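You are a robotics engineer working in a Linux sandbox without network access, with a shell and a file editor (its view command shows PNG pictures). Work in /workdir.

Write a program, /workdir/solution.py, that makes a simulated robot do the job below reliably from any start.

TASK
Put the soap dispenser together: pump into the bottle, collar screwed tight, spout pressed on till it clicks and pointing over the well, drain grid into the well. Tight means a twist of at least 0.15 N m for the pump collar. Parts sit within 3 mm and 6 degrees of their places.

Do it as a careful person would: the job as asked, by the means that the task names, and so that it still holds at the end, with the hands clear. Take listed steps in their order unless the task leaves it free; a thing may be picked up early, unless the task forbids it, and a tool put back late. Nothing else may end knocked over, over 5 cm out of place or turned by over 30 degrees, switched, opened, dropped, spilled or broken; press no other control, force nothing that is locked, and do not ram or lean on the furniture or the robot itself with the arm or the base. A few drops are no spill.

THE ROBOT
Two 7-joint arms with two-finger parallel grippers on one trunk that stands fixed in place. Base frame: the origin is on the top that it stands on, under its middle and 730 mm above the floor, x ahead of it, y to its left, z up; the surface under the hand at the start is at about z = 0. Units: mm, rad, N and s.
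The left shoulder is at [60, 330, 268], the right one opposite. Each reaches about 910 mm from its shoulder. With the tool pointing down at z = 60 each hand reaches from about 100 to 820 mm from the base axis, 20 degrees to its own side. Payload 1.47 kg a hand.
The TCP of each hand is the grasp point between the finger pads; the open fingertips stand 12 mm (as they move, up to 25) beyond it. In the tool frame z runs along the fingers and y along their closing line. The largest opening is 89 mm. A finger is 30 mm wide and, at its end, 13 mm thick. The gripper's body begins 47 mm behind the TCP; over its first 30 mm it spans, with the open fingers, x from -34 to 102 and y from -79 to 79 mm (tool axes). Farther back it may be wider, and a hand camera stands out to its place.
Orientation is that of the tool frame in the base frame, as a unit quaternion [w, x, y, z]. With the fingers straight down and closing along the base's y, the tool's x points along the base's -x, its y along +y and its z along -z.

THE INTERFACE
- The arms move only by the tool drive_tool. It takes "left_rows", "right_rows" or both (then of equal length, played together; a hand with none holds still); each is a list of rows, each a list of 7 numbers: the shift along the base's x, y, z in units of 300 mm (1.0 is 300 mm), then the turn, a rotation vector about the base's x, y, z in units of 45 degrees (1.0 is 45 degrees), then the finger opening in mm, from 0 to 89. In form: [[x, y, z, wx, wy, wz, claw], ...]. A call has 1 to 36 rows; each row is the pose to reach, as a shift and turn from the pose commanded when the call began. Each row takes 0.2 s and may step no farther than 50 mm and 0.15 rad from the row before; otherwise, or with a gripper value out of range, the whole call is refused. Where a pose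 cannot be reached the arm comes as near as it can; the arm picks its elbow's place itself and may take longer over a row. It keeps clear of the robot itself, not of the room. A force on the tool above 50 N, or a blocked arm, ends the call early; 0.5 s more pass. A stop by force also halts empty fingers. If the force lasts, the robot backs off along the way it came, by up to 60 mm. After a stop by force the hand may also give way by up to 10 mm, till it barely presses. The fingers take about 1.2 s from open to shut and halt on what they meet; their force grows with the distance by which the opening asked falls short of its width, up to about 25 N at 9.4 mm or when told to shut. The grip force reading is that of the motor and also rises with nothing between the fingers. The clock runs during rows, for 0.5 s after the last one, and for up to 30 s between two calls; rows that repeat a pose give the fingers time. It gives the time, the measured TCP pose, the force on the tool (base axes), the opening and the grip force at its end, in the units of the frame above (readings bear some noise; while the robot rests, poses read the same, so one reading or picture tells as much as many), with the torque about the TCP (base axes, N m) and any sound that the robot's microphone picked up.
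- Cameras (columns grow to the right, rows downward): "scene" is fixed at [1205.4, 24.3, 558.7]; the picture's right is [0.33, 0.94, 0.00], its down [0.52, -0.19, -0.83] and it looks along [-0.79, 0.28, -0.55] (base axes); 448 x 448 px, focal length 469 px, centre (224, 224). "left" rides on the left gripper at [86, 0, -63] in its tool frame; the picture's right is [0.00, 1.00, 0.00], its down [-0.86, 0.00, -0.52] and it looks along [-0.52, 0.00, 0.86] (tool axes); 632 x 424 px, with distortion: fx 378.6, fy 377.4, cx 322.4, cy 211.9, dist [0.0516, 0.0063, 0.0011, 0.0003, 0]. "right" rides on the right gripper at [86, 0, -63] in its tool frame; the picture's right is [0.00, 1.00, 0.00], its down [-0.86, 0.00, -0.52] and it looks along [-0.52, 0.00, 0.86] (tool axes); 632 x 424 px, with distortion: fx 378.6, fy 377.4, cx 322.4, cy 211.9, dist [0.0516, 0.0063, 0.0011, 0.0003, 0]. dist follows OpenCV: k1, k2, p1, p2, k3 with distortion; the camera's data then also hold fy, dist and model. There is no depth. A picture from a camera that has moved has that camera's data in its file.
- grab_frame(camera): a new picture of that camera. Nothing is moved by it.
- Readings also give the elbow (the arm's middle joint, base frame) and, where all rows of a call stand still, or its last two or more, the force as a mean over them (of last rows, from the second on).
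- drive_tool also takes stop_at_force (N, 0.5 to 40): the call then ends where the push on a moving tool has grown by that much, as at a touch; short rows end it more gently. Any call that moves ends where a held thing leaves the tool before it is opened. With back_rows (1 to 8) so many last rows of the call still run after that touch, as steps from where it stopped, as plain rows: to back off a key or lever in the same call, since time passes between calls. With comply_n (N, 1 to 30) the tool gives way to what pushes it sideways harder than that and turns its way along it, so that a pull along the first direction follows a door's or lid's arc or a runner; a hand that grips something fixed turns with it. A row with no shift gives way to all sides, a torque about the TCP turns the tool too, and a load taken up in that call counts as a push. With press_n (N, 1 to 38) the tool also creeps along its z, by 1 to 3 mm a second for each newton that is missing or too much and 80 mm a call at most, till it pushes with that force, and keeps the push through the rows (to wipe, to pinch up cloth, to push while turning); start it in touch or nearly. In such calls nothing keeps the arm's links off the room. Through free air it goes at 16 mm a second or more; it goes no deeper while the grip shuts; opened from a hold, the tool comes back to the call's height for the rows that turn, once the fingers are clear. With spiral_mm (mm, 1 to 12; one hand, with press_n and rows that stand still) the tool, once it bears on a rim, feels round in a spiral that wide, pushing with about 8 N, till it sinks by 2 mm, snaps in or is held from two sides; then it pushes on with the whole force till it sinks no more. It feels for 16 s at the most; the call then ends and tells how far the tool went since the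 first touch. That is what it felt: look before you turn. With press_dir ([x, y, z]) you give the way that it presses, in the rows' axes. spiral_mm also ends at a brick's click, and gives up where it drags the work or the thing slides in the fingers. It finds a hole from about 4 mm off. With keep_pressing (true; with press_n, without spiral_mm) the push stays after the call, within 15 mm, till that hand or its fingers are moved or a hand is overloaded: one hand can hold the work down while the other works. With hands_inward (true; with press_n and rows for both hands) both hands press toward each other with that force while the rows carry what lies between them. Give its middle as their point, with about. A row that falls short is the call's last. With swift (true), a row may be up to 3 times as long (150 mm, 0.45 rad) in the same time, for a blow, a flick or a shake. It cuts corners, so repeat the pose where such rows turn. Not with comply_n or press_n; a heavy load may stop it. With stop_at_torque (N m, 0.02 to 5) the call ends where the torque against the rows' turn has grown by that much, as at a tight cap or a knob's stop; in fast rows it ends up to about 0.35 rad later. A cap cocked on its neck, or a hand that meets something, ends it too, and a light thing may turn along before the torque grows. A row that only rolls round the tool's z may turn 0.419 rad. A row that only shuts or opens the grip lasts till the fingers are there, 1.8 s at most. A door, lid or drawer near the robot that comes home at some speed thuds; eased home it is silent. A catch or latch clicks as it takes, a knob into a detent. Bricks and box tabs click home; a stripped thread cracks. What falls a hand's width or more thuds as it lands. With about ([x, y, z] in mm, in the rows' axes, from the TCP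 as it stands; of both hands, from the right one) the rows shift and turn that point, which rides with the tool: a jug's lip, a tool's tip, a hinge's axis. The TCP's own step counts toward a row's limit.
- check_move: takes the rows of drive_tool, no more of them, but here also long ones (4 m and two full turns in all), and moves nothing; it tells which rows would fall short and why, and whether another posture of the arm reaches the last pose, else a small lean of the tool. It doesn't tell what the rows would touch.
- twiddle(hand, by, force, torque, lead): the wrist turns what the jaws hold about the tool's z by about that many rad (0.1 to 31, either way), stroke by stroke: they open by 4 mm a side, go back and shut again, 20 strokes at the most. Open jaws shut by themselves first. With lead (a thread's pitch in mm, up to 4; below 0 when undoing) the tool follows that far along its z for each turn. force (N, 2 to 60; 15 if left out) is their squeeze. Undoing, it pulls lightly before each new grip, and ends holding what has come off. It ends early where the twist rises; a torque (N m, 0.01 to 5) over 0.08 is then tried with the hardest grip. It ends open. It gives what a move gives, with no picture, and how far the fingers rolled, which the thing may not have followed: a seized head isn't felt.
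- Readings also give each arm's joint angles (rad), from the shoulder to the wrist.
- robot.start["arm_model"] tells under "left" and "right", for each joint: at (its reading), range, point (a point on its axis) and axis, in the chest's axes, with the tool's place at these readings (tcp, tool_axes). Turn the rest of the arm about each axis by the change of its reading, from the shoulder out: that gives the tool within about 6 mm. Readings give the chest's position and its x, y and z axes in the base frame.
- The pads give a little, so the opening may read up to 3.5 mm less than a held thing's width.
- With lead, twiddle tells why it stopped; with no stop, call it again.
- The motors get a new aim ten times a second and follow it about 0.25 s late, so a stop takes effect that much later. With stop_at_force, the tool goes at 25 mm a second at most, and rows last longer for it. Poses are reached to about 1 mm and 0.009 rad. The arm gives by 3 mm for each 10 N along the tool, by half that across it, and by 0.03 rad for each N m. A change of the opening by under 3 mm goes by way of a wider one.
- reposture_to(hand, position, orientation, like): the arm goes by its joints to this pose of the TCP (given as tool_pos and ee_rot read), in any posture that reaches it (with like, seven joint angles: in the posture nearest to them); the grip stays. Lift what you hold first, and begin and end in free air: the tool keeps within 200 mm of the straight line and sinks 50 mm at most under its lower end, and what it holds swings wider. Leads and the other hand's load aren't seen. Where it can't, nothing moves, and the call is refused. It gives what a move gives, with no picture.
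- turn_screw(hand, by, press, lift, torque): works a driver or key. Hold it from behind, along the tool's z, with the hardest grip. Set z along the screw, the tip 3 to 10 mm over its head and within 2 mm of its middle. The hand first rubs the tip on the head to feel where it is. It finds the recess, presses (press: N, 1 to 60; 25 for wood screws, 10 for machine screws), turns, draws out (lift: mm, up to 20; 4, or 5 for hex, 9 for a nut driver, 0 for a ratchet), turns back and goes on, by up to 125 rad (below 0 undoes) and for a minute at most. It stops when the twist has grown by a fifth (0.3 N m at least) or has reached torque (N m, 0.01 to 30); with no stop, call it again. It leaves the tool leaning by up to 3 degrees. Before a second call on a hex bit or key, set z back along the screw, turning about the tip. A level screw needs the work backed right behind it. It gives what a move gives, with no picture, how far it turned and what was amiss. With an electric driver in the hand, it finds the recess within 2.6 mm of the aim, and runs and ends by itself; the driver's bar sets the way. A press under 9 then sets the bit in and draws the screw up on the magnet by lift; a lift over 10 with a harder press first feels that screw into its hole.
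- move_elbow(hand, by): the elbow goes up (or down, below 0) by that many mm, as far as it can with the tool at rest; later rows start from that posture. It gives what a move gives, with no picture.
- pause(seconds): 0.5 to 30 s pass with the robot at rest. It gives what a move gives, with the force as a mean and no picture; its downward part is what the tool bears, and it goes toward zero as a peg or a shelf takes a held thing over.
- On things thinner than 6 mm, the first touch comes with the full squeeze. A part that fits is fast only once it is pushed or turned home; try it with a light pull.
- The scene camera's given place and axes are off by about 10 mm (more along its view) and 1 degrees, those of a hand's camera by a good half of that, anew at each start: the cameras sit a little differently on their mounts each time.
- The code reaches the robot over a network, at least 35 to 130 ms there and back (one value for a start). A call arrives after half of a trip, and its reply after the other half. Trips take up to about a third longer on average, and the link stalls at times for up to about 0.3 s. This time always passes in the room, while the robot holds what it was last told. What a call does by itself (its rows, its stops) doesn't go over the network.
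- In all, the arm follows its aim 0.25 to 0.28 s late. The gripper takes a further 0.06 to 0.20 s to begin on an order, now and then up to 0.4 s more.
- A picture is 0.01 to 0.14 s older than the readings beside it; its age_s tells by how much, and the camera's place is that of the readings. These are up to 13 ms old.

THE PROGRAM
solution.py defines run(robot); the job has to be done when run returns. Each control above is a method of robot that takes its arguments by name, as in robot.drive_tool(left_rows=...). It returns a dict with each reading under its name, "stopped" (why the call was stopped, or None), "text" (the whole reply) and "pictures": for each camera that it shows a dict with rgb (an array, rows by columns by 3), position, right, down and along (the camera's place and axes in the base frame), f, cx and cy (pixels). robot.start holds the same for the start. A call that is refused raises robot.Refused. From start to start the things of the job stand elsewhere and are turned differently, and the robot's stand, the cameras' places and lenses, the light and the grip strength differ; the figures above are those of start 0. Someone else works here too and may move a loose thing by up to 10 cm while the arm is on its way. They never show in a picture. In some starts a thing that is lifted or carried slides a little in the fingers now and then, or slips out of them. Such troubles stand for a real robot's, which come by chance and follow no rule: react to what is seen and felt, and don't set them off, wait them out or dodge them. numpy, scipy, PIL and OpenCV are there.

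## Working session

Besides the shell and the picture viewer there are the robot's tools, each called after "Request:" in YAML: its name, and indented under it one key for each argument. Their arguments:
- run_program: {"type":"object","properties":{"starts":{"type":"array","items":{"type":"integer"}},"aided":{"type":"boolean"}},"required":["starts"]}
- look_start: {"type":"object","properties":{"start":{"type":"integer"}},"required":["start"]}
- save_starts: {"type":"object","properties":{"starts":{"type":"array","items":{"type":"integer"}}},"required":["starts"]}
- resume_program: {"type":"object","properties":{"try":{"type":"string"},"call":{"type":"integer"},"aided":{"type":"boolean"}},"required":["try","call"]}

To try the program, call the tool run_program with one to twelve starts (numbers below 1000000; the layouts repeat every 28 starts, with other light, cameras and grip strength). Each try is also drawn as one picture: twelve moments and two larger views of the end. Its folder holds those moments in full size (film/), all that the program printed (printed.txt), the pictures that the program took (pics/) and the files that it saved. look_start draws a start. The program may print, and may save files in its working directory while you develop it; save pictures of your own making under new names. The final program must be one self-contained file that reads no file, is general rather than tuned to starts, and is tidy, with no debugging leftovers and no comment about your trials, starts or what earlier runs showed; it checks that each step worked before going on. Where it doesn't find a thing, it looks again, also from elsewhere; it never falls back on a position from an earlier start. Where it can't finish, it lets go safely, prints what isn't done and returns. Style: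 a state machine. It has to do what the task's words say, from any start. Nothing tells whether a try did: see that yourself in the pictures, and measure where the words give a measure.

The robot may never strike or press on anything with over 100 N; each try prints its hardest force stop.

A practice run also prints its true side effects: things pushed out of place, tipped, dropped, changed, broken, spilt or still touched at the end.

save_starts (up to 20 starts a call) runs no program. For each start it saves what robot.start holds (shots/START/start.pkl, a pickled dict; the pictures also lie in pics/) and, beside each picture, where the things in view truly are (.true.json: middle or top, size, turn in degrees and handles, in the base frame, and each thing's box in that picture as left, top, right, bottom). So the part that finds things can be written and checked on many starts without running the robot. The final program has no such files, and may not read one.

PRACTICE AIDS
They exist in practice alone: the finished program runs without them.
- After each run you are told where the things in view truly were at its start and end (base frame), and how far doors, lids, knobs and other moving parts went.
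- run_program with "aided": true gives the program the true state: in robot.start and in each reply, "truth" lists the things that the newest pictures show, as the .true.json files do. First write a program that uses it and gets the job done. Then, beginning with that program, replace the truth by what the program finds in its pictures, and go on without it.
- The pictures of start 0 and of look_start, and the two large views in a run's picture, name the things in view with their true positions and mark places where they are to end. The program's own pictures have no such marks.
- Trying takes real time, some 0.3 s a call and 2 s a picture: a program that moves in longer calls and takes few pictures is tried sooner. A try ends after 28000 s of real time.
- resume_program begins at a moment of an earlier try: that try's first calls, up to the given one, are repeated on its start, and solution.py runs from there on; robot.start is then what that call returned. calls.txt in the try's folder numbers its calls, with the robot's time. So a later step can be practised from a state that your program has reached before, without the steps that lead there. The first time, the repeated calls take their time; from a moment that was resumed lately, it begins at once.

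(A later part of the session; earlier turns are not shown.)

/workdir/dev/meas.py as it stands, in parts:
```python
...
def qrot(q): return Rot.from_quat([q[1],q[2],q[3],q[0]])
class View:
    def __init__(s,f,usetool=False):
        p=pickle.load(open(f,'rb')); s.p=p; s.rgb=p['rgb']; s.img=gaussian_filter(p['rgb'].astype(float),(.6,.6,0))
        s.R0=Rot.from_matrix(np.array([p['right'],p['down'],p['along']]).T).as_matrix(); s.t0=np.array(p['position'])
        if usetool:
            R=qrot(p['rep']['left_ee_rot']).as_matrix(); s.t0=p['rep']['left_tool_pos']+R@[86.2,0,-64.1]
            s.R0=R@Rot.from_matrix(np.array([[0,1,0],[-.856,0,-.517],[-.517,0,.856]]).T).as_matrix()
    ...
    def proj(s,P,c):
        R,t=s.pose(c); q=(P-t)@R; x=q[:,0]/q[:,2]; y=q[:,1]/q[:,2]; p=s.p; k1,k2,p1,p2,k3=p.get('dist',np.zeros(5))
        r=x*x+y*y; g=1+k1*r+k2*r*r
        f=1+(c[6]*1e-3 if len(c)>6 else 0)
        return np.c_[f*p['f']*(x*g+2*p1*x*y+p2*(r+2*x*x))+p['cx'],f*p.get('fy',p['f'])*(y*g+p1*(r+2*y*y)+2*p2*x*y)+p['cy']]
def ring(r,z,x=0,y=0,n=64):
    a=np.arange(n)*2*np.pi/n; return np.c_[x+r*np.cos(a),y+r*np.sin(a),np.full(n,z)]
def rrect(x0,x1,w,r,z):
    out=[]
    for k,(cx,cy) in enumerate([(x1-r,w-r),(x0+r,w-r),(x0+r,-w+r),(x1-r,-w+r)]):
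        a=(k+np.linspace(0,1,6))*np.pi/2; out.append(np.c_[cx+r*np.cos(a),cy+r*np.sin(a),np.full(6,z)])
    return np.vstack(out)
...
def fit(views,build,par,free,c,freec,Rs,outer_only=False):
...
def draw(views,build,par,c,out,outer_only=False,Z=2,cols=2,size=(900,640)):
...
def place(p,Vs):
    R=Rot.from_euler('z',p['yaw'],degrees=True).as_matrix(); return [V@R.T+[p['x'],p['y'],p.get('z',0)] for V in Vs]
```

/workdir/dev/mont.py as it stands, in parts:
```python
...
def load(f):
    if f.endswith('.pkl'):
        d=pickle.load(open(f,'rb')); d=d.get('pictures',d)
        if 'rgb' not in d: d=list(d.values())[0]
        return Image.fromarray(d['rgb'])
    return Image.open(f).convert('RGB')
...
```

View /workdir/dev/a.png

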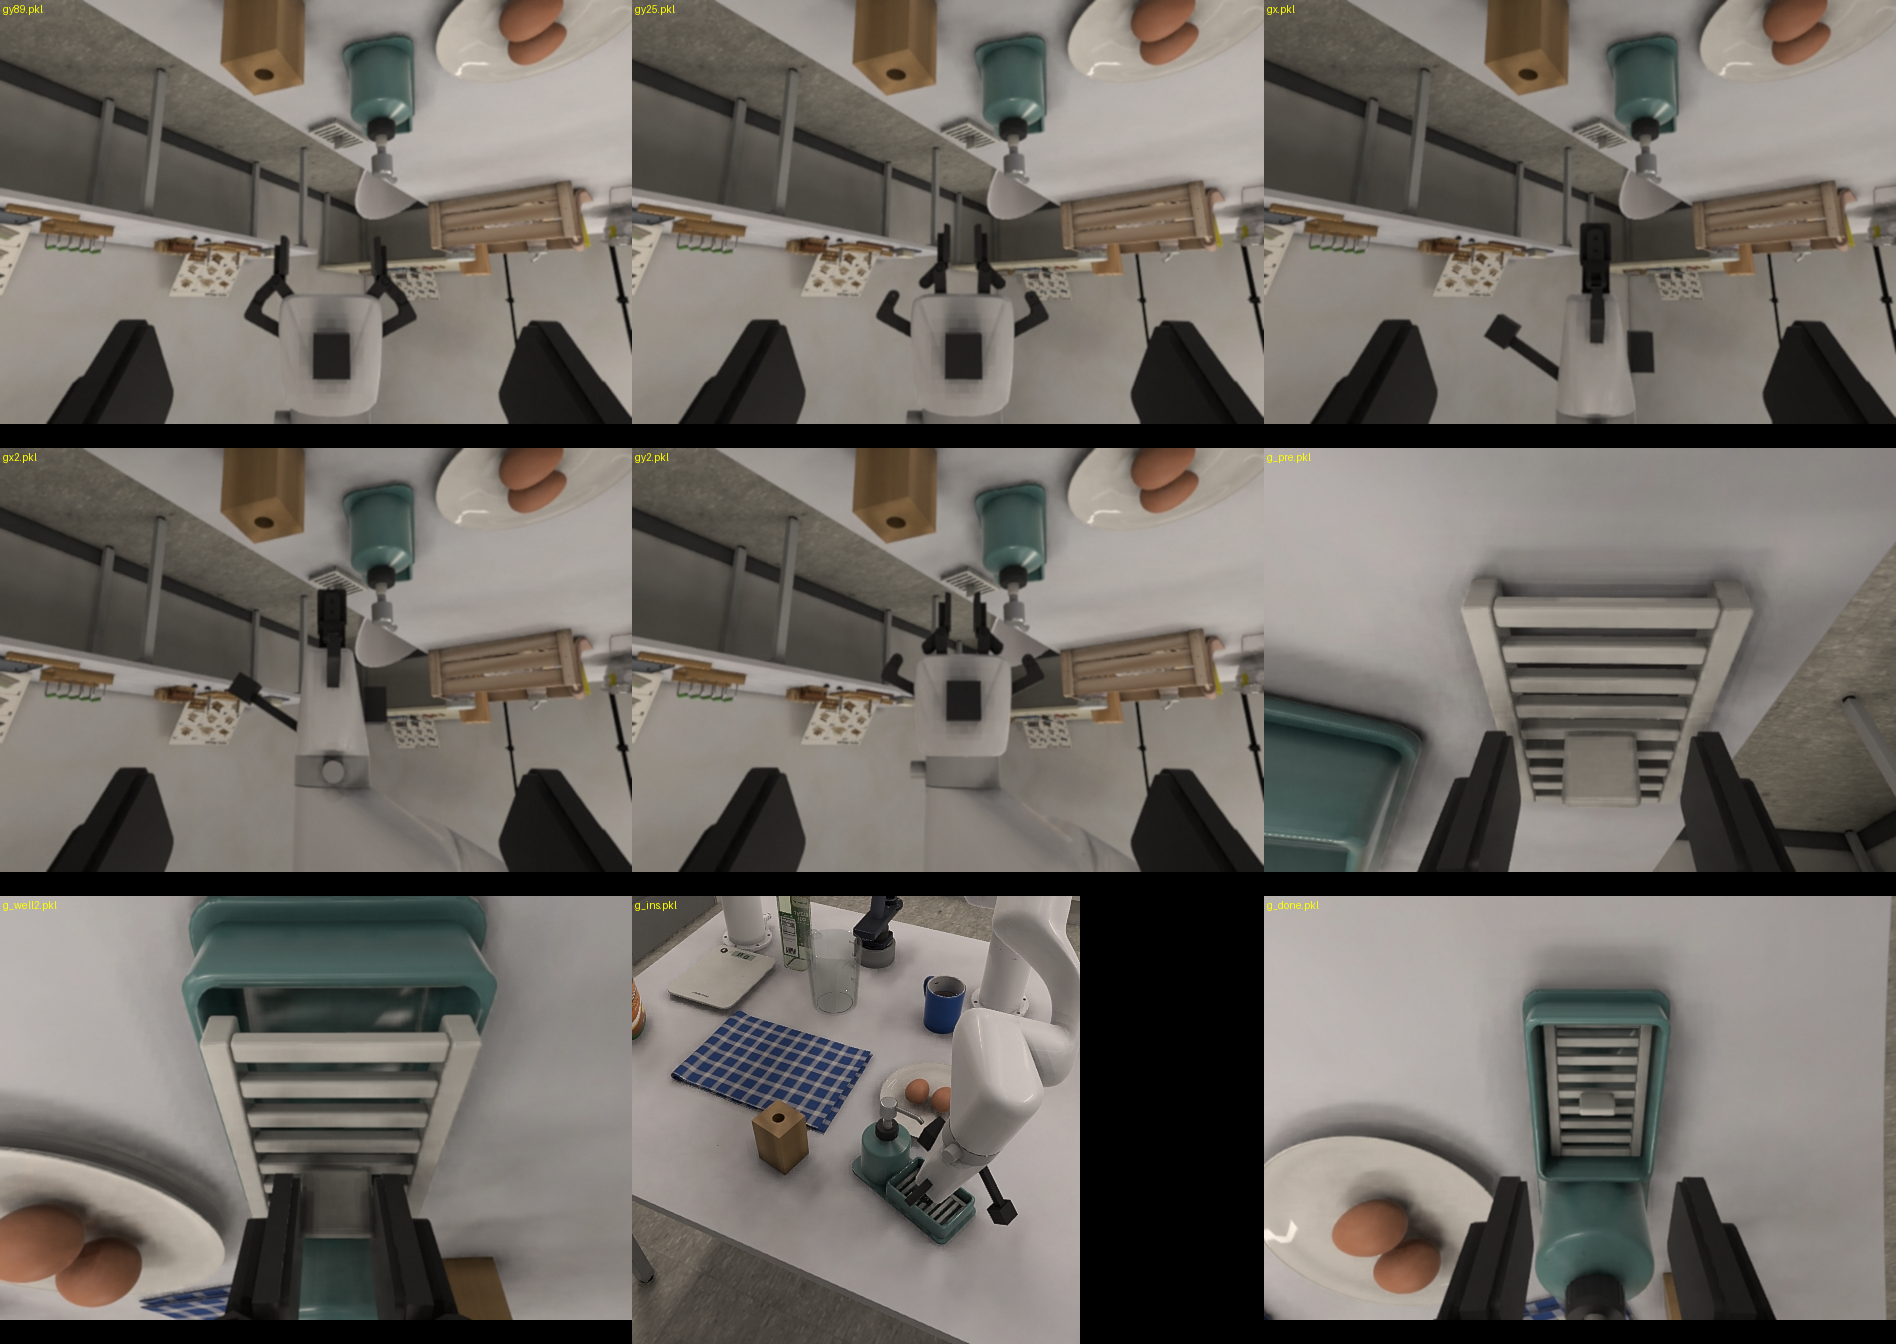

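```bash
cd /workdir; cat > dev/m2.py <<'E'
import sys; sys.path.insert(0,'dev')
from meas import *
ims=[]
for n,ax in [('gx2',0),('gy2',1),('gy89',1)]:
    v=View(f'runs/012_start4/{n}.pkl'); r=v.p['rep']; R=qrot(r['left_ee_rot']).as_matrix(); t=np.array(r['left_tool_pos'])
    S=2.4; a,z=np.meshgrid(np.arange(-130,130,1/S),np.arange(-290,50,1/S))
    P=np.zeros(a.shape+(3,)); P[...,ax]=a; P[...,2]=z
    q=v.proj(P.reshape(-1,3)@R.T+t,np.zeros(6)).reshape(a.shape+(2,)).astype(np.float32)
    im=cv2.remap(v.rgb,q[...,0],q[...,1],cv2.INTER_CUBIC); im=np.clip(im*1.5,0,255).astype(np.uint8)
    for x in range(-120,130,20):
        cv2.line(im,(int((x+130)*S),0),(int((x+130)*S),im.shape[0]),(255,255,0) if x else (255,0,0),1); cv2.putText(im,str(x),(int((x+130)*S)-12,10),0,.35,(255,0,0))
    for x in range(-280,50,20):
        cv2.line(im,(0,int((x+290)*S)),(im.shape[1],int((x+290)*S)),(255,255,0) if x else (255,0,0),1); cv2.putText(im,str(x),(0,int((x+290)*S)),0,.4,(255,0,0))
    ims.append(im)
cv2.imwrite('dev/a.png',np.hstack(ims)[:,:,::-1])
E
python3 dev/m2.py
```

```text
(no output)
```

View /workdir/dev/a.png

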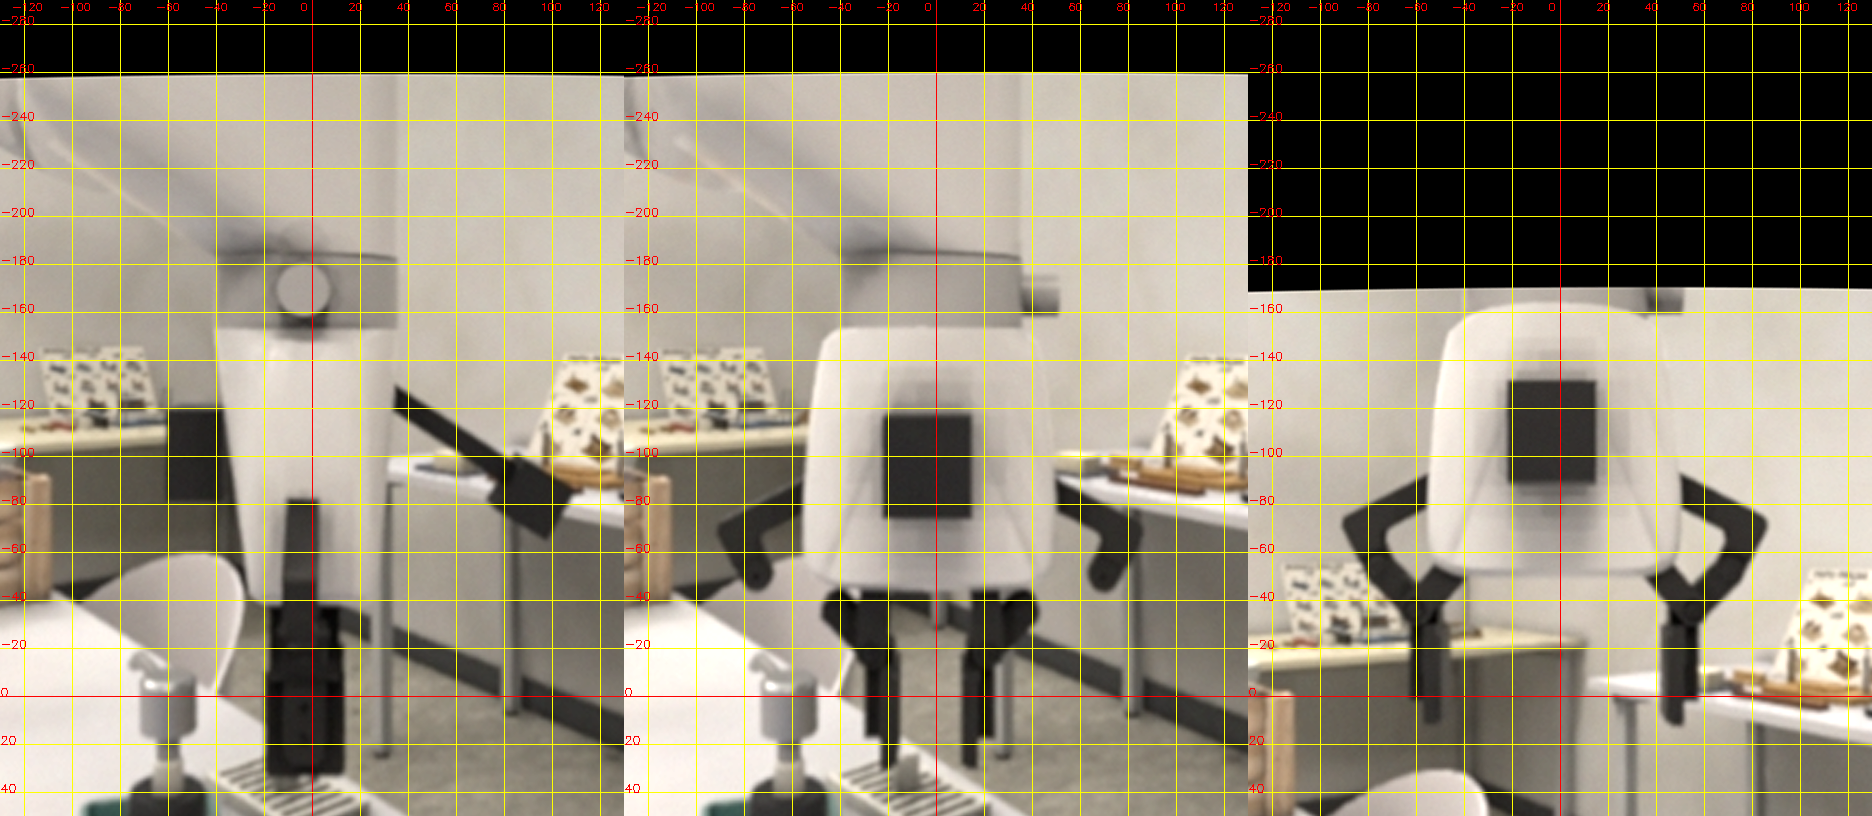

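```bash
cd /workdir; export OMP_NUM_THREADS=1; cat > dev/m3.py <<'E'
import sys; sys.path.insert(0,'dev')
from meas import *
def rr2(x0,x1,w,r0,r1,z):
    return np.vstack([rrect(x0,x1,w,r1,z)[:6],rrect(x0,x1,w,r0,z)[6:18],rrect(x0,x1,w,r1,z)[18:]])
def disp(p):
    bx=p['bx']
    plate=np.vstack([rr2(p['p0'],p['p1'],p['pw'],p['pr0'],p['pr1'],z) for z in (p['pz0'],p['pz']-1.5)]+[rr2(p['p0']+1.5,p['p1']-1.5,p['pw']-1.5,p['pr0']-1.5,p['pr1']-1.5,p['pz'])])
    body=np.vstack([ring(p['br'],8,bx),ring(p['br'],p['bz']-2,bx),ring(p['br']-1.2,p['bz']+.5,bx),ring(13,p['sz'],bx)])
    neck=np.vstack([ring(p['nr'],90,bx),ring(p['nr'],104.5,bx)])
    well=np.vstack([rrect(p['w0'],p['w1'],p['ww'],p['wr'],z) for z in (8,p['wz']-2)]+[rrect(p['w0']+.6,p['w1']-.6,p['ww']-.6,p['wr']-.6,p['wz']-.6),rrect(p['w0']+2,p['w1']-2,p['ww']-2,p['wr']-2,p['wz'])])
    return place(p,[plate,body,neck,well]),place(p,[ring(p['hr'],p['hz'],bx)])
if __name__=='__main__':
    par=dict(x=605.1,y=329.3,yaw=75.6,bx=-58,p0=-103,p1=103,pw=45,pr0=20,pr1=11,pz=8,pz0=2,br=38.6,bz=80.8,sz=92,nr=13,hr=9.45,hz=105,w0=-21,w1=97.2,ww=40.1,wr=8,wz=39)
    views=[View(f'runs/005_start4/{n}.pkl') for n in ['o0']+['d%d'%k for k in range(11)]]+[View(f'runs/004_start4/{n}.pkl') for n in ['over','neck0','neck1','well0','well1']]+[View('runs/006_start4/pump_over.pkl')]
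    c=np.array([-2.73,-3.39,3.49,-8.86,-11.66,4.65,0])
    p,c=fit(views,disp,par,['x','y','yaw','p0','p1','pw','pr0','pr1','pz0','br','bz','hr','w0','w1','ww','wr','wz'],c,list(range(6)),[4,3,2,2,2],True)
    pickle.dump((p,c),open('dev/disp.pkl','wb'))
    draw([views[k] for k in (5,13,14,15)],disp,p,c,'dev/a.png')
    fit(views,disp,p,['x','y','yaw','p0','p1','pw','pr0','pr1','pz0','br','bz','hr','hz','w0','w1','ww','wr','wz'],c,[0,1,3,4,5],[2,2],True)
E
time python3 dev/m3.py
```

```text
Traceback (most recent call last):
  File "/workdir/dev/m3.py", line 14, in <module>
    views=[View(f'runs/005_start4/{n}.pkl') for n in ['o0']+['d%d'%k for k in range(11)]]+[View(f'runs/004_start4/{n}.pkl') for n in ['over','neck0','neck1','well0','well1']]+[View('runs/006_start4/pump_over.pkl')]
                                                                                           ~~~~^^^^^^^^^^^^^^^^^^^^^^^^^^^^
  File "/workdir/dev/meas.py", line 11, in __init__
    p=pickle.load(open(f,'rb')); s.p=p; s.rgb=p['rgb']; s.img=gaussian_filter(p['rgb'].astype(float),(.6,.6,0))
                                              ~^^^^^^^
KeyError: 'rgb'

real	0m1.425s
user	0m0.682s
sys	0m0.626s
```

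View /workdir/dev/a.png

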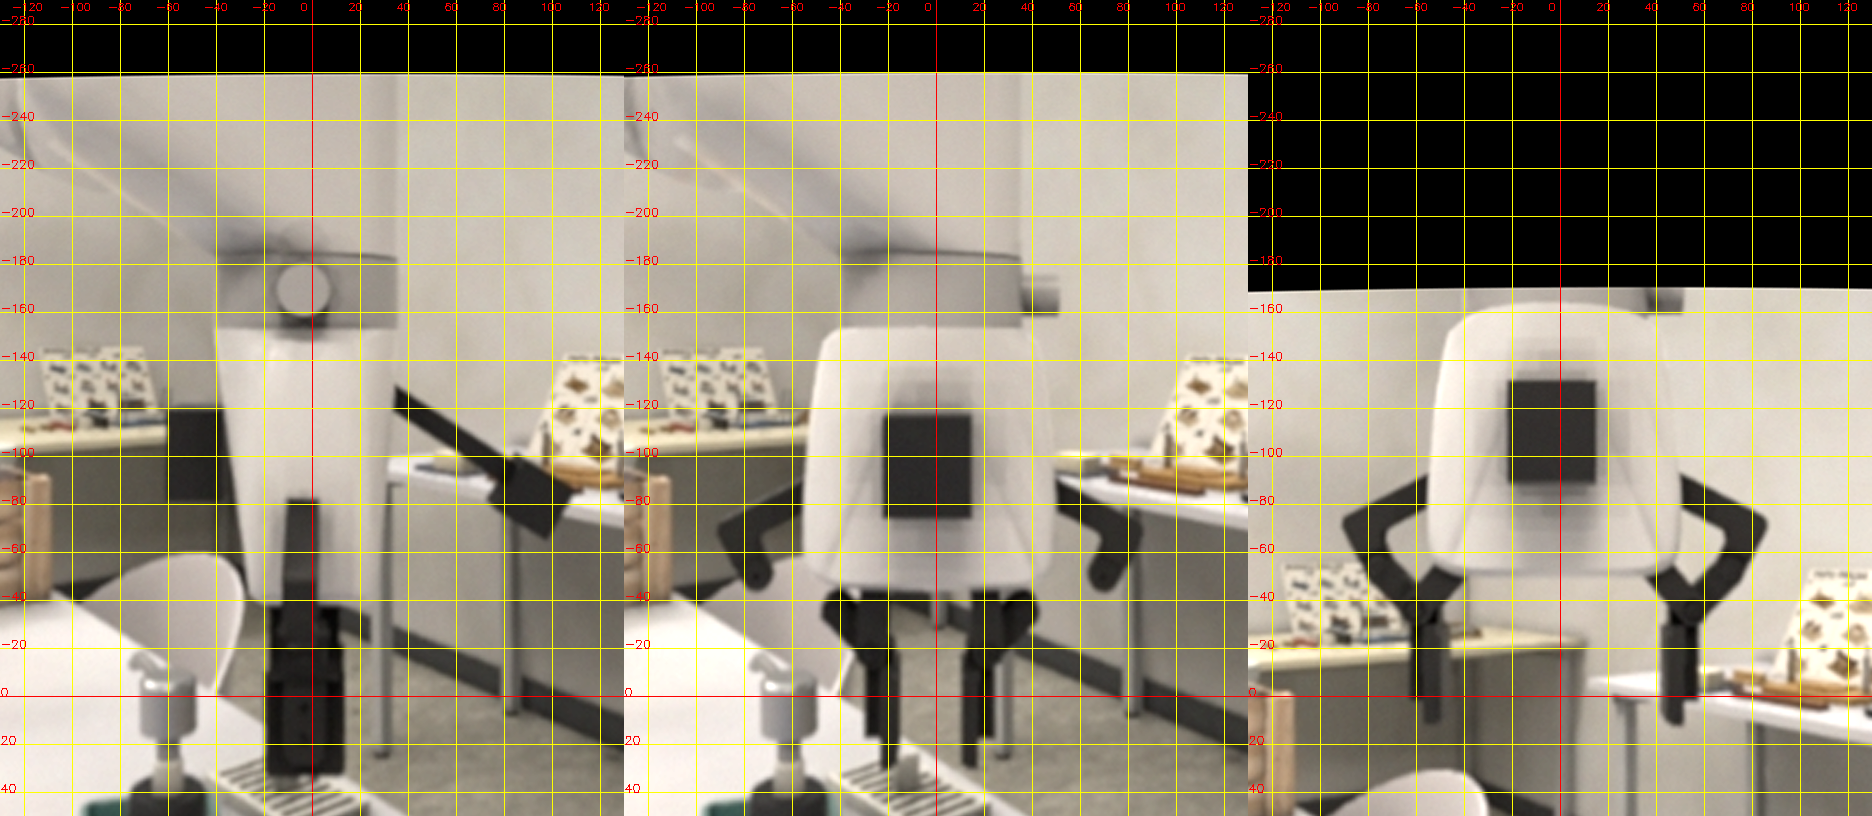

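```bash
cd /workdir; export OMP_NUM_THREADS=1; sed -i "s/p=pickle.load(open(f,'rb')); s.p=p/p=pickle.load(open(f,'rb')); p=list(p['pictures'].values())[0] if 'pictures' in p else p; s.p=p/" dev/meas.py; time python3 dev/m3.py
cat > dev/m4.py <<'E'
import sys; sys.path.insert(0,'dev')
from meas import *
import meas
pd,c=pickle.load(open('dev/disp.pkl','rb'))
V=lambda r,*ns:[View(f'runs/{r}_start4/{n}.pkl') for n in ns]
def cyl(r,z0,z1,n=32): return np.vstack([ring(r,z0,n=n),ring(r,z1,n=n)])
def box(x0,x1,y0,y1,z0,z1): return np.array([[x,y,z] for x in(x0,x1) for y in(y0,y1) for z in(z0,z1)],float)
def rod(a,b,r,n=16):
    a,b=np.array(a,float),np.array(b,float); d=(b-a)/np.linalg.norm(b-a); e=np.array([0,1.,0]); f=np.cross(d,e); t=np.arange(n)*2*np.pi/n
    o=r*(np.cos(t)[:,None]*e+np.sin(t)[:,None]*f); return np.vstack([a+o,b+o])
def holder(p): return place(p,[box(-p['a'],p['a'],-p['a'],p['a'],0,p['h'])]),[]
def pump(p):
    return place(p,[cyl(p['fr'],96,p['fz']),cyl(p['r1'],p['fz'],p['z1']),cyl(p['r2'],p['z1'],p['z2']),np.vstack([cyl(p['r3'],p['z2'],p['z3']-1),ring(p['r3']-1,p['z3'])])]),[]
def collar(p): return place(p,[np.vstack([cyl(p['r'],p['z0'],p['z1']),ring(p['rt'],p['h'])])]),place(p,[ring(p['hr'],p['h'])])
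def spout(p): return place(p,[np.vstack([cyl(p['r'],0,p['z1']),ring(p['rt'],24)]),rod([11,0,p['nz']],[p['kx'],0,p['kz']],p['nr']),rod([p['kx'],0,p['kz']],[p['tx'],0,p['tz']],p['nr'])]),[]
def grid(p):
    S=[box(-p['l'],p['l'],s*p['w']-p['rw']*(s>0),s*p['w']+p['rw']*(s<0),0,p['h']) for s in(-1,1)]
    S+=[box(k*p['pitch']-p['bw'],k*p['pitch']+p['bw'],-p['w']+p['rw'],p['w']-p['rw'],p['b0'],p['bh']) for k in range(-4,5)]
    S+=[box(-p['tt'],p['tt'],-p['tw'],p['tw'],p['bh'],p['th'])]
    return place(p,S),[]
out=[]
vs=V('005','p0','p1','p2','p3')+V('004','pump0','pump1')+V('006','pump_over')
p,_=fit(vs,holder,dict(x=636,y=108,yaw=77,a=30,h=96),['x','y','yaw','a','h'],c,[],[4,2,2])
p,_=fit(vs,pump,dict(x=p['x'],y=p['y'],yaw=0,fr=13,fz=98,r1=7,z1=115,r2=5.7,z2=129,r3=4.2,z3=139),['x','y','fr','fz','r1','z1','r2','z2','r3','z3'],c,[],[4,2,2,2])
draw(vs[3:4]+vs[5:6],pump,p,c,'dev/b1.png',size=(460,460))
vs=V('005','p0')+V('004','pump0','pump1')+V('006','pump_over','pump_pre')+V('007','c_over')
p,_=fit(vs,collar,dict(x=649,y=13,yaw=0,r=17.8,z0=0,z1=15,rt=17,h=17,hr=7.7),['x','y','r','z0','z1','rt','h','hr'],c,[],[4,2,2,2])
draw(vs[4:6],collar,p,c,'dev/b2.png',size=(460,460))
vs=V('008','s0','s1','s2','s_over','s_pre')+V('004','pump0','spout0','neck0')+V('006','pump_pre')+V('007','c_over')
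p,_=fit(vs,spout,dict(x=739.3,y=177.9,yaw=101,r=13,z1=22,rt=11.3,nz=18,kx=47,kz=18,tx=56,tz=11,nr=3.6),['x','y','yaw','r','z1','rt','nz','kx','kz','tx','tz','nr'],c,[],[5,3,2,2,2])
draw([vs[k] for k in (0,4,6,9)],spout,p,c,'dev/b3.png',size=(460,460),cols=4)
vs=V('005','g0','g1','g2')+V('004','grid0','well1')+V('008','g_over')+V('012','g_over')
p,_=fit(vs,grid,dict(x=750,y=424,yaw=95,l=51,w=32,rw=6,h=10,pitch=12,bw=2.7,b0=5,bh=10,tt=2.5,tw=11,th=34),['x','y','yaw','l','w','rw','h','pitch','bw','b0','bh','tt','tw','th'],c,[],[3,2,2,2])
draw([vs[k] for k in (0,2,3,6)],grid,p,c,'dev/b4.png',size=(460,460),cols=4)
r=lambda k:cv2.imread(f'dev/b{k}.png')
cv2.imwrite('dev/b.png',np.vstack([np.hstack([r(1),r(2)]),r(3),r(4)]))
E
python3 dev/m4.py
```

```text
median |res| per view [0.18 0.15 0.24 0.24 0.22 0.44 0.17 0.19 0.32 0.22 0.13 0.15 0.52 0.16 0.29 0.83 0.42 0.41]
{'x': 605.03, 'y': 329.18, 'yaw': 76.02, 'bx': -58.0, 'p0': -103.33, 'p1': 103.69, 'pw': 45.18, 'pr0': 22.15, 'pr1': 11.76, 'pz': 8.0, 'pz0': 4.16, 'br': 38.76, 'bz': 80.68, 'sz': 92.0, 'nr': 13.0, 'hr': 9.5, 'hz': 105.0, 'w0': -21.11, 'w1': 97.84, 'ww': 40.39, 'wr': 8.45, 'wz': 38.44} cam [-3.59 -3.16  2.97 -7.93 -7.34 -3.54  0.  ]
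median |res| per view [0.16 0.16 0.23 0.23 0.21 0.48 0.16 0.16 0.32 0.22 0.12 0.14 0.53 0.15 0.27 0.8  0.46 0.38]
{'x': 605.05, 'y': 329.24, 'yaw': 76.0, 'bx': -58.0, 'p0': -103.39, 'p1': 103.61, 'pw': 45.17, 'pr0': 22.14, 'pr1': 11.72, 'pz': 8.0, 'pz0': 4.27, 'br': 38.76, 'bz': 80.77, 'sz': 92.0, 'nr': 13.0, 'hr': 9.48, 'hz': 105.31, 'w0': -21.22, 'w1': 97.77, 'ww': 40.41, 'wr': 8.49, 'wz': 38.46} cam [-3.47 -3.02  2.97 -7.49 -7.81 -3.36  0.  ]
median |res| per view [0.63 0.29 0.22 1.37 0.12 0.28 0.3 ]
{'x': 635.74, 'y': 107.93, 'yaw': 76.92, 'a': 29.97, 'h': 96.95} cam [-3.59 -3.16  2.97 -7.93 -7.34 -3.54  0.  ]
median |res| per view [0.86 0.4  0.38 0.98 0.34 0.31 0.53]
{'x': 635.83, 'y': 107.99, 'yaw': 0.0, 'fr': 12.93, 'fz': 99.25, 'r1': 7.05, 'z1': 116.97, 'r2': 5.5, 'z2': 128.81, 'r3': 3.98, 'z3': 140.24} cam [-3.59 -3.16  2.97 -7.93 -7.34 -3.54  0.  ]
median |res| per view [0.19 0.2  0.28 0.23 0.16 0.46]
{'x': 649.3, 'y': 12.84, 'yaw': 0.0, 'r': 18.11, 'z0': 1.48, 'z1': 13.89, 'rt': 16.54, 'h': 18.24, 'hr': 7.44} cam [-3.59 -3.16  2.97 -7.93 -7.34 -3.54  0.  ]
median |res| per view [0.56 0.66 0.69 0.52 0.48 0.49 1.35 0.52 0.32 0.43]
{'x': 739.18, 'y': 177.83, 'yaw': 101.51, 'r': 12.25, 'z1': 22.76, 'rt': 11.88, 'nz': 17.88, 'kx': 47.35, 'kz': 19.0, 'tx': 56.66, 'tz': 13.39, 'nr': 3.41} cam [-3.59 -3.16  2.97 -7.93 -7.34 -3.54  0.  ]
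median |res| per view [0.33 0.52 0.4  0.78 0.71 0.56 0.41]
{'x': 749.46, 'y': 424.64, 'yaw': 94.8, 'l': 50.83, 'w': 31.98, 'rw': 6.49, 'h': 12.36, 'pitch': 12.09, 'bw': 2.71, 'b0': 2.38, 'bh': 12.21, 'tt': 3.4, 'tw': 10.81, 'th': 33.67} cam [-3.59 -3.16  2.97 -7.93 -7.34 -3.54  0.  ]
real	0m15.366s
user	0m14.465s
sys	0m0.900s
```

View /workdir/dev/b.png

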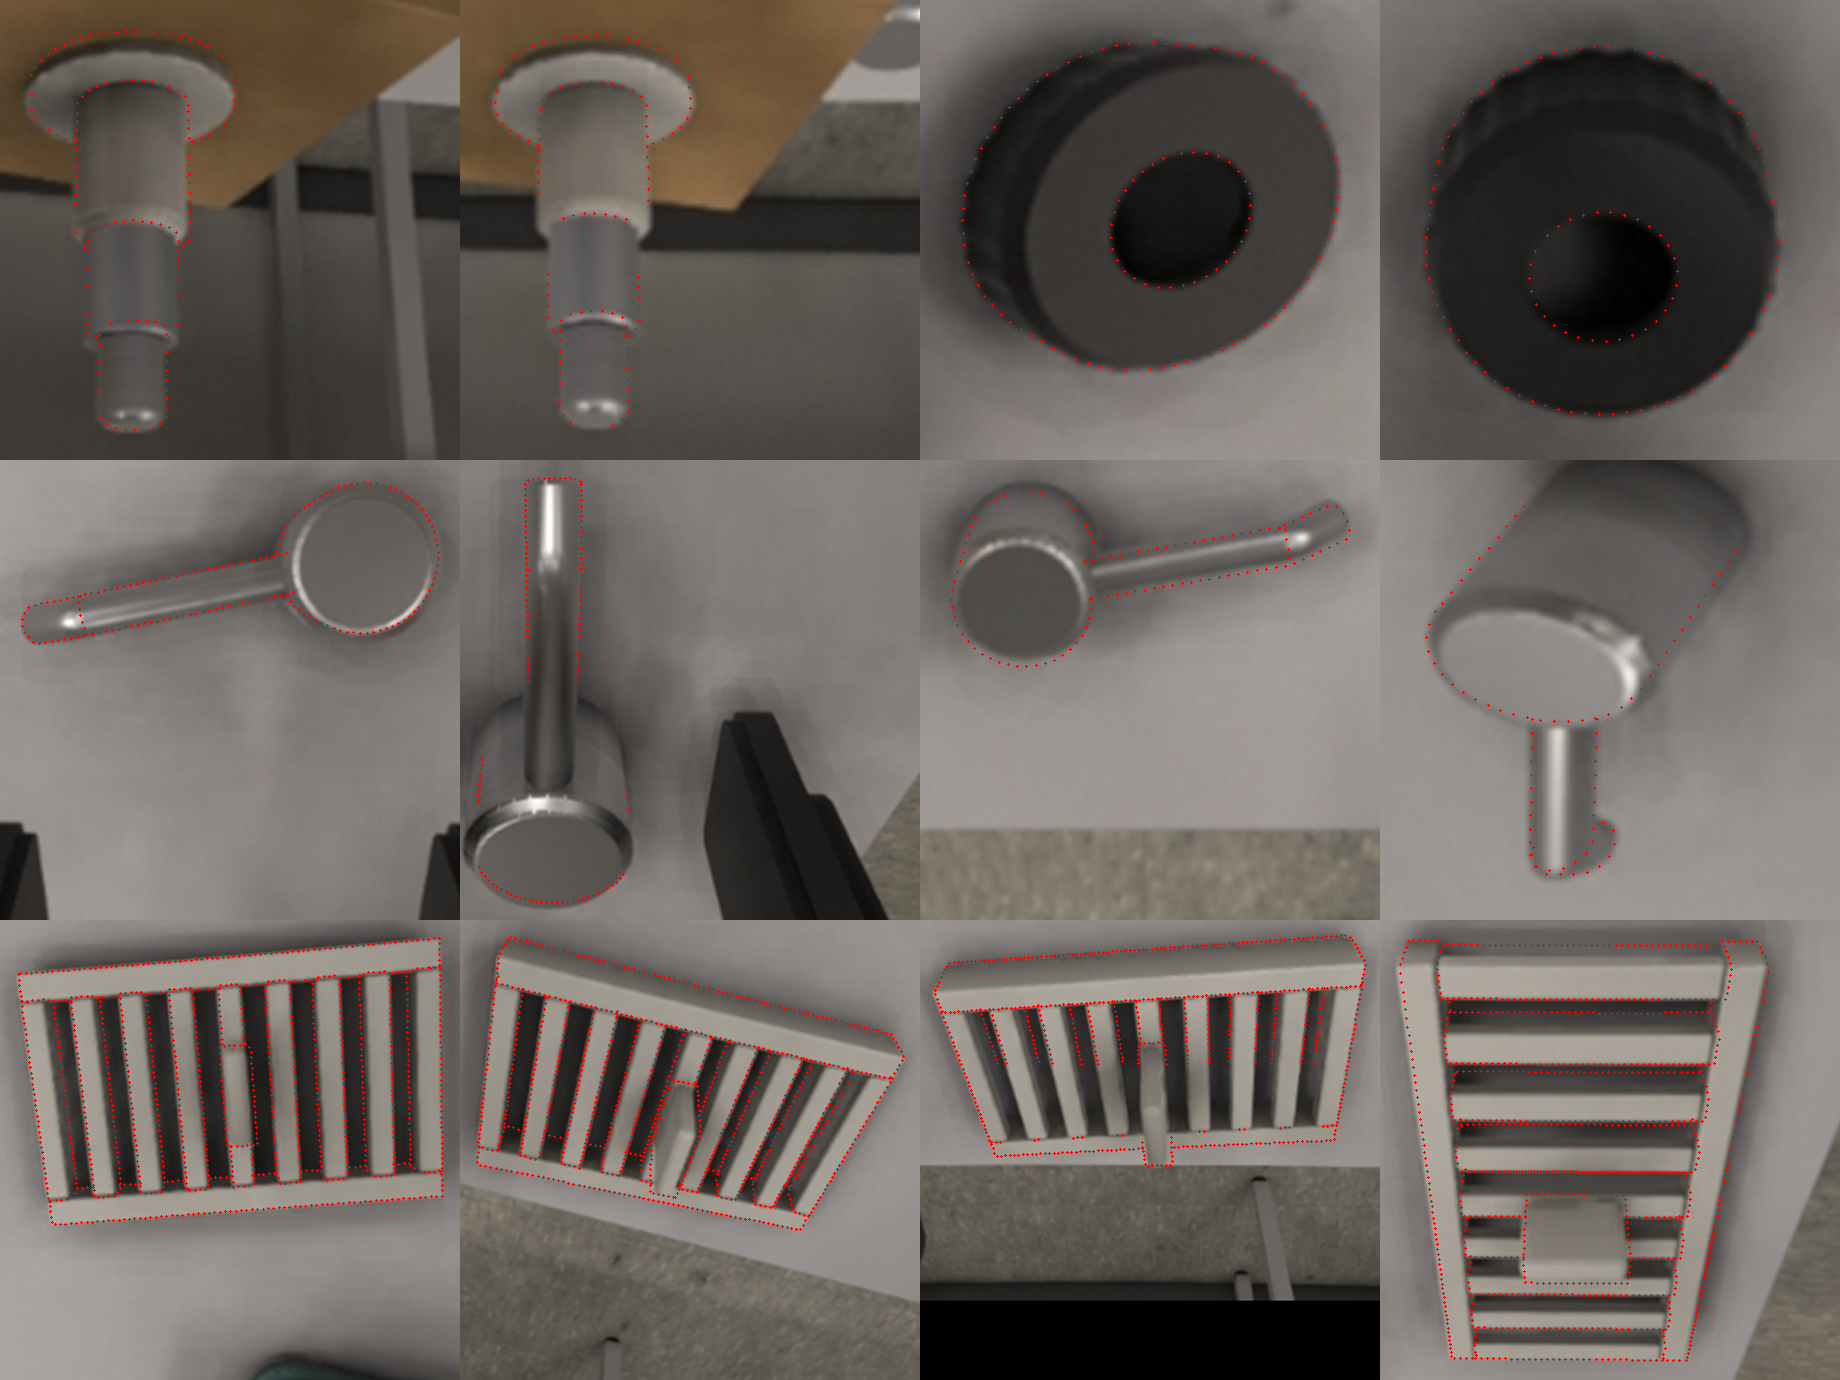

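```bash
cd /workdir; export OMP_NUM_THREADS=1; cat > dev/m5.py <<'E'
import sys; sys.path.insert(0,'dev')
from meas import *
from m3 import disp
pd,c=pickle.load(open('dev/disp.pkl','rb'))
V=lambda r,*ns:[View(f'runs/{r}_start4/{n}.pkl') for n in ns]
def cyl(r,z0,z1,n=32): return np.vstack([ring(r,z0,n=n),ring(r,z1,n=n)])
def box(x0,x1,y0,y1,z0,z1): return np.array([[x,y,z] for x in(x0,x1) for y in(y0,y1) for z in(z0,z1)],float)
def sub(p,k): return {a[len(k):]:b for a,b in p.items() if a.startswith(k)}
def allm(p):
    S,L=disp(sub(p,'d_'))
    h=sub(p,'h_'); S+=place(h,[box(-h['a'],h['a'],-h['a'],h['a'],0,h['h'])])
    q=sub(p,'c_'); S+=place(q,[np.vstack([cyl(q['r'],q['z0'],q['z1']),ring(q['rt'],q['h'])])]); L+=place(q,[ring(q['hr'],q['h'])])
    g=sub(p,'g_')
    for k in range(-4,4):
        a,b=k*g['pitch']+g['bw'],(k+1)*g['pitch']-g['bw']; w=g['w']-g['rw']
        L+=place(g,[np.array([[a,-w,g['h']],[b,-w,g['h']],[b,w,g['h']],[a,w,g['h']]])])
    return S,L,place(h,[cyl(8,96,139)])
par={**{'d_'+k:v for k,v in pd.items()},**dict(h_x=635.8,h_y=108,h_yaw=77,h_a=30,h_h=96,c_x=649.3,c_y=12.9,c_yaw=0,c_r=18,c_z0=.5,c_z1=13,c_rt=16.5,c_h=17,c_hr=7.5,g_x=749.6,g_y=424.5,g_yaw=94.8,g_pitch=12.06,g_bw=2.7,g_w=32,g_rw=6.5,g_h=11.3)}
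vs=V('005','o0',*['d%d'%k for k in range(11)],'p0','p1','p2','p3','g0','g1','g2')+V('006','pump_over','pump_pre')+V('007','c_over')
free=['d_'+k for k in ['x','y','yaw','p0','p1','pw','pr0','pr1','pz0','br','bz','hr','hz','w0','w1','ww','wr','wz']]+['h_x','h_y','h_yaw','h_a','c_x','c_y','c_r','c_rt','c_hr','c_h','g_x','g_y','g_yaw','g_h','g_bw','g_rw','g_pitch']
p,c=fit(vs,allm,par,free,c,list(range(6)),[3,2,2,2],True)
pickle.dump((p,c),open('dev/all.pkl','wb'))
p2,c2=fit(vs,allm,p,free,c,list(range(7)),[2,2],True)
import io,contextlib
for v in vs:
    with contextlib.redirect_stdout(io.StringIO()) as f: _,cc=fit([v],allm,p,[],c,[3,4,5],[3,2,2],True)
    print(cc-c, f.getvalue().split('\n')[0][-8:],np.array(v.p['rep']['left_joint angles']))
E
time python3 dev/m5.py
```

```text
Traceback (most recent call last):
  File "/workdir/dev/m5.py", line 21, in <module>
    p,c=fit(vs,allm,par,free,c,list(range(6)),[3,2,2,2],True)
        ~~~^^^^^^^^^^^^^^^^^^^^^^^^^^^^^^^^^^^^^^^^^^^^^^^^^^
  File "/workdir/dev/meas.py", line 72, in fit
    i,j,w,q,n,k=samples(v,c,build(par),outer_only); d,ok=search(v,q,n,R)
                ~~~~~~~^^^^^^^^^^^^^^^^^^^^^^^^^^^
  File "/workdir/dev/meas.py", line 46, in samples
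    sx=np.arange(spacing/2,cum[-1],spacing); j=np.searchsorted(cum,sx)-1
numpy._core._exceptions._ArrayMemoryError: Unable to allocate 1.85 PiB for an array with shape (260705887074517,) and data type float64

real	0m12.379s
user	0m3.017s
sys	0m9.349s
```

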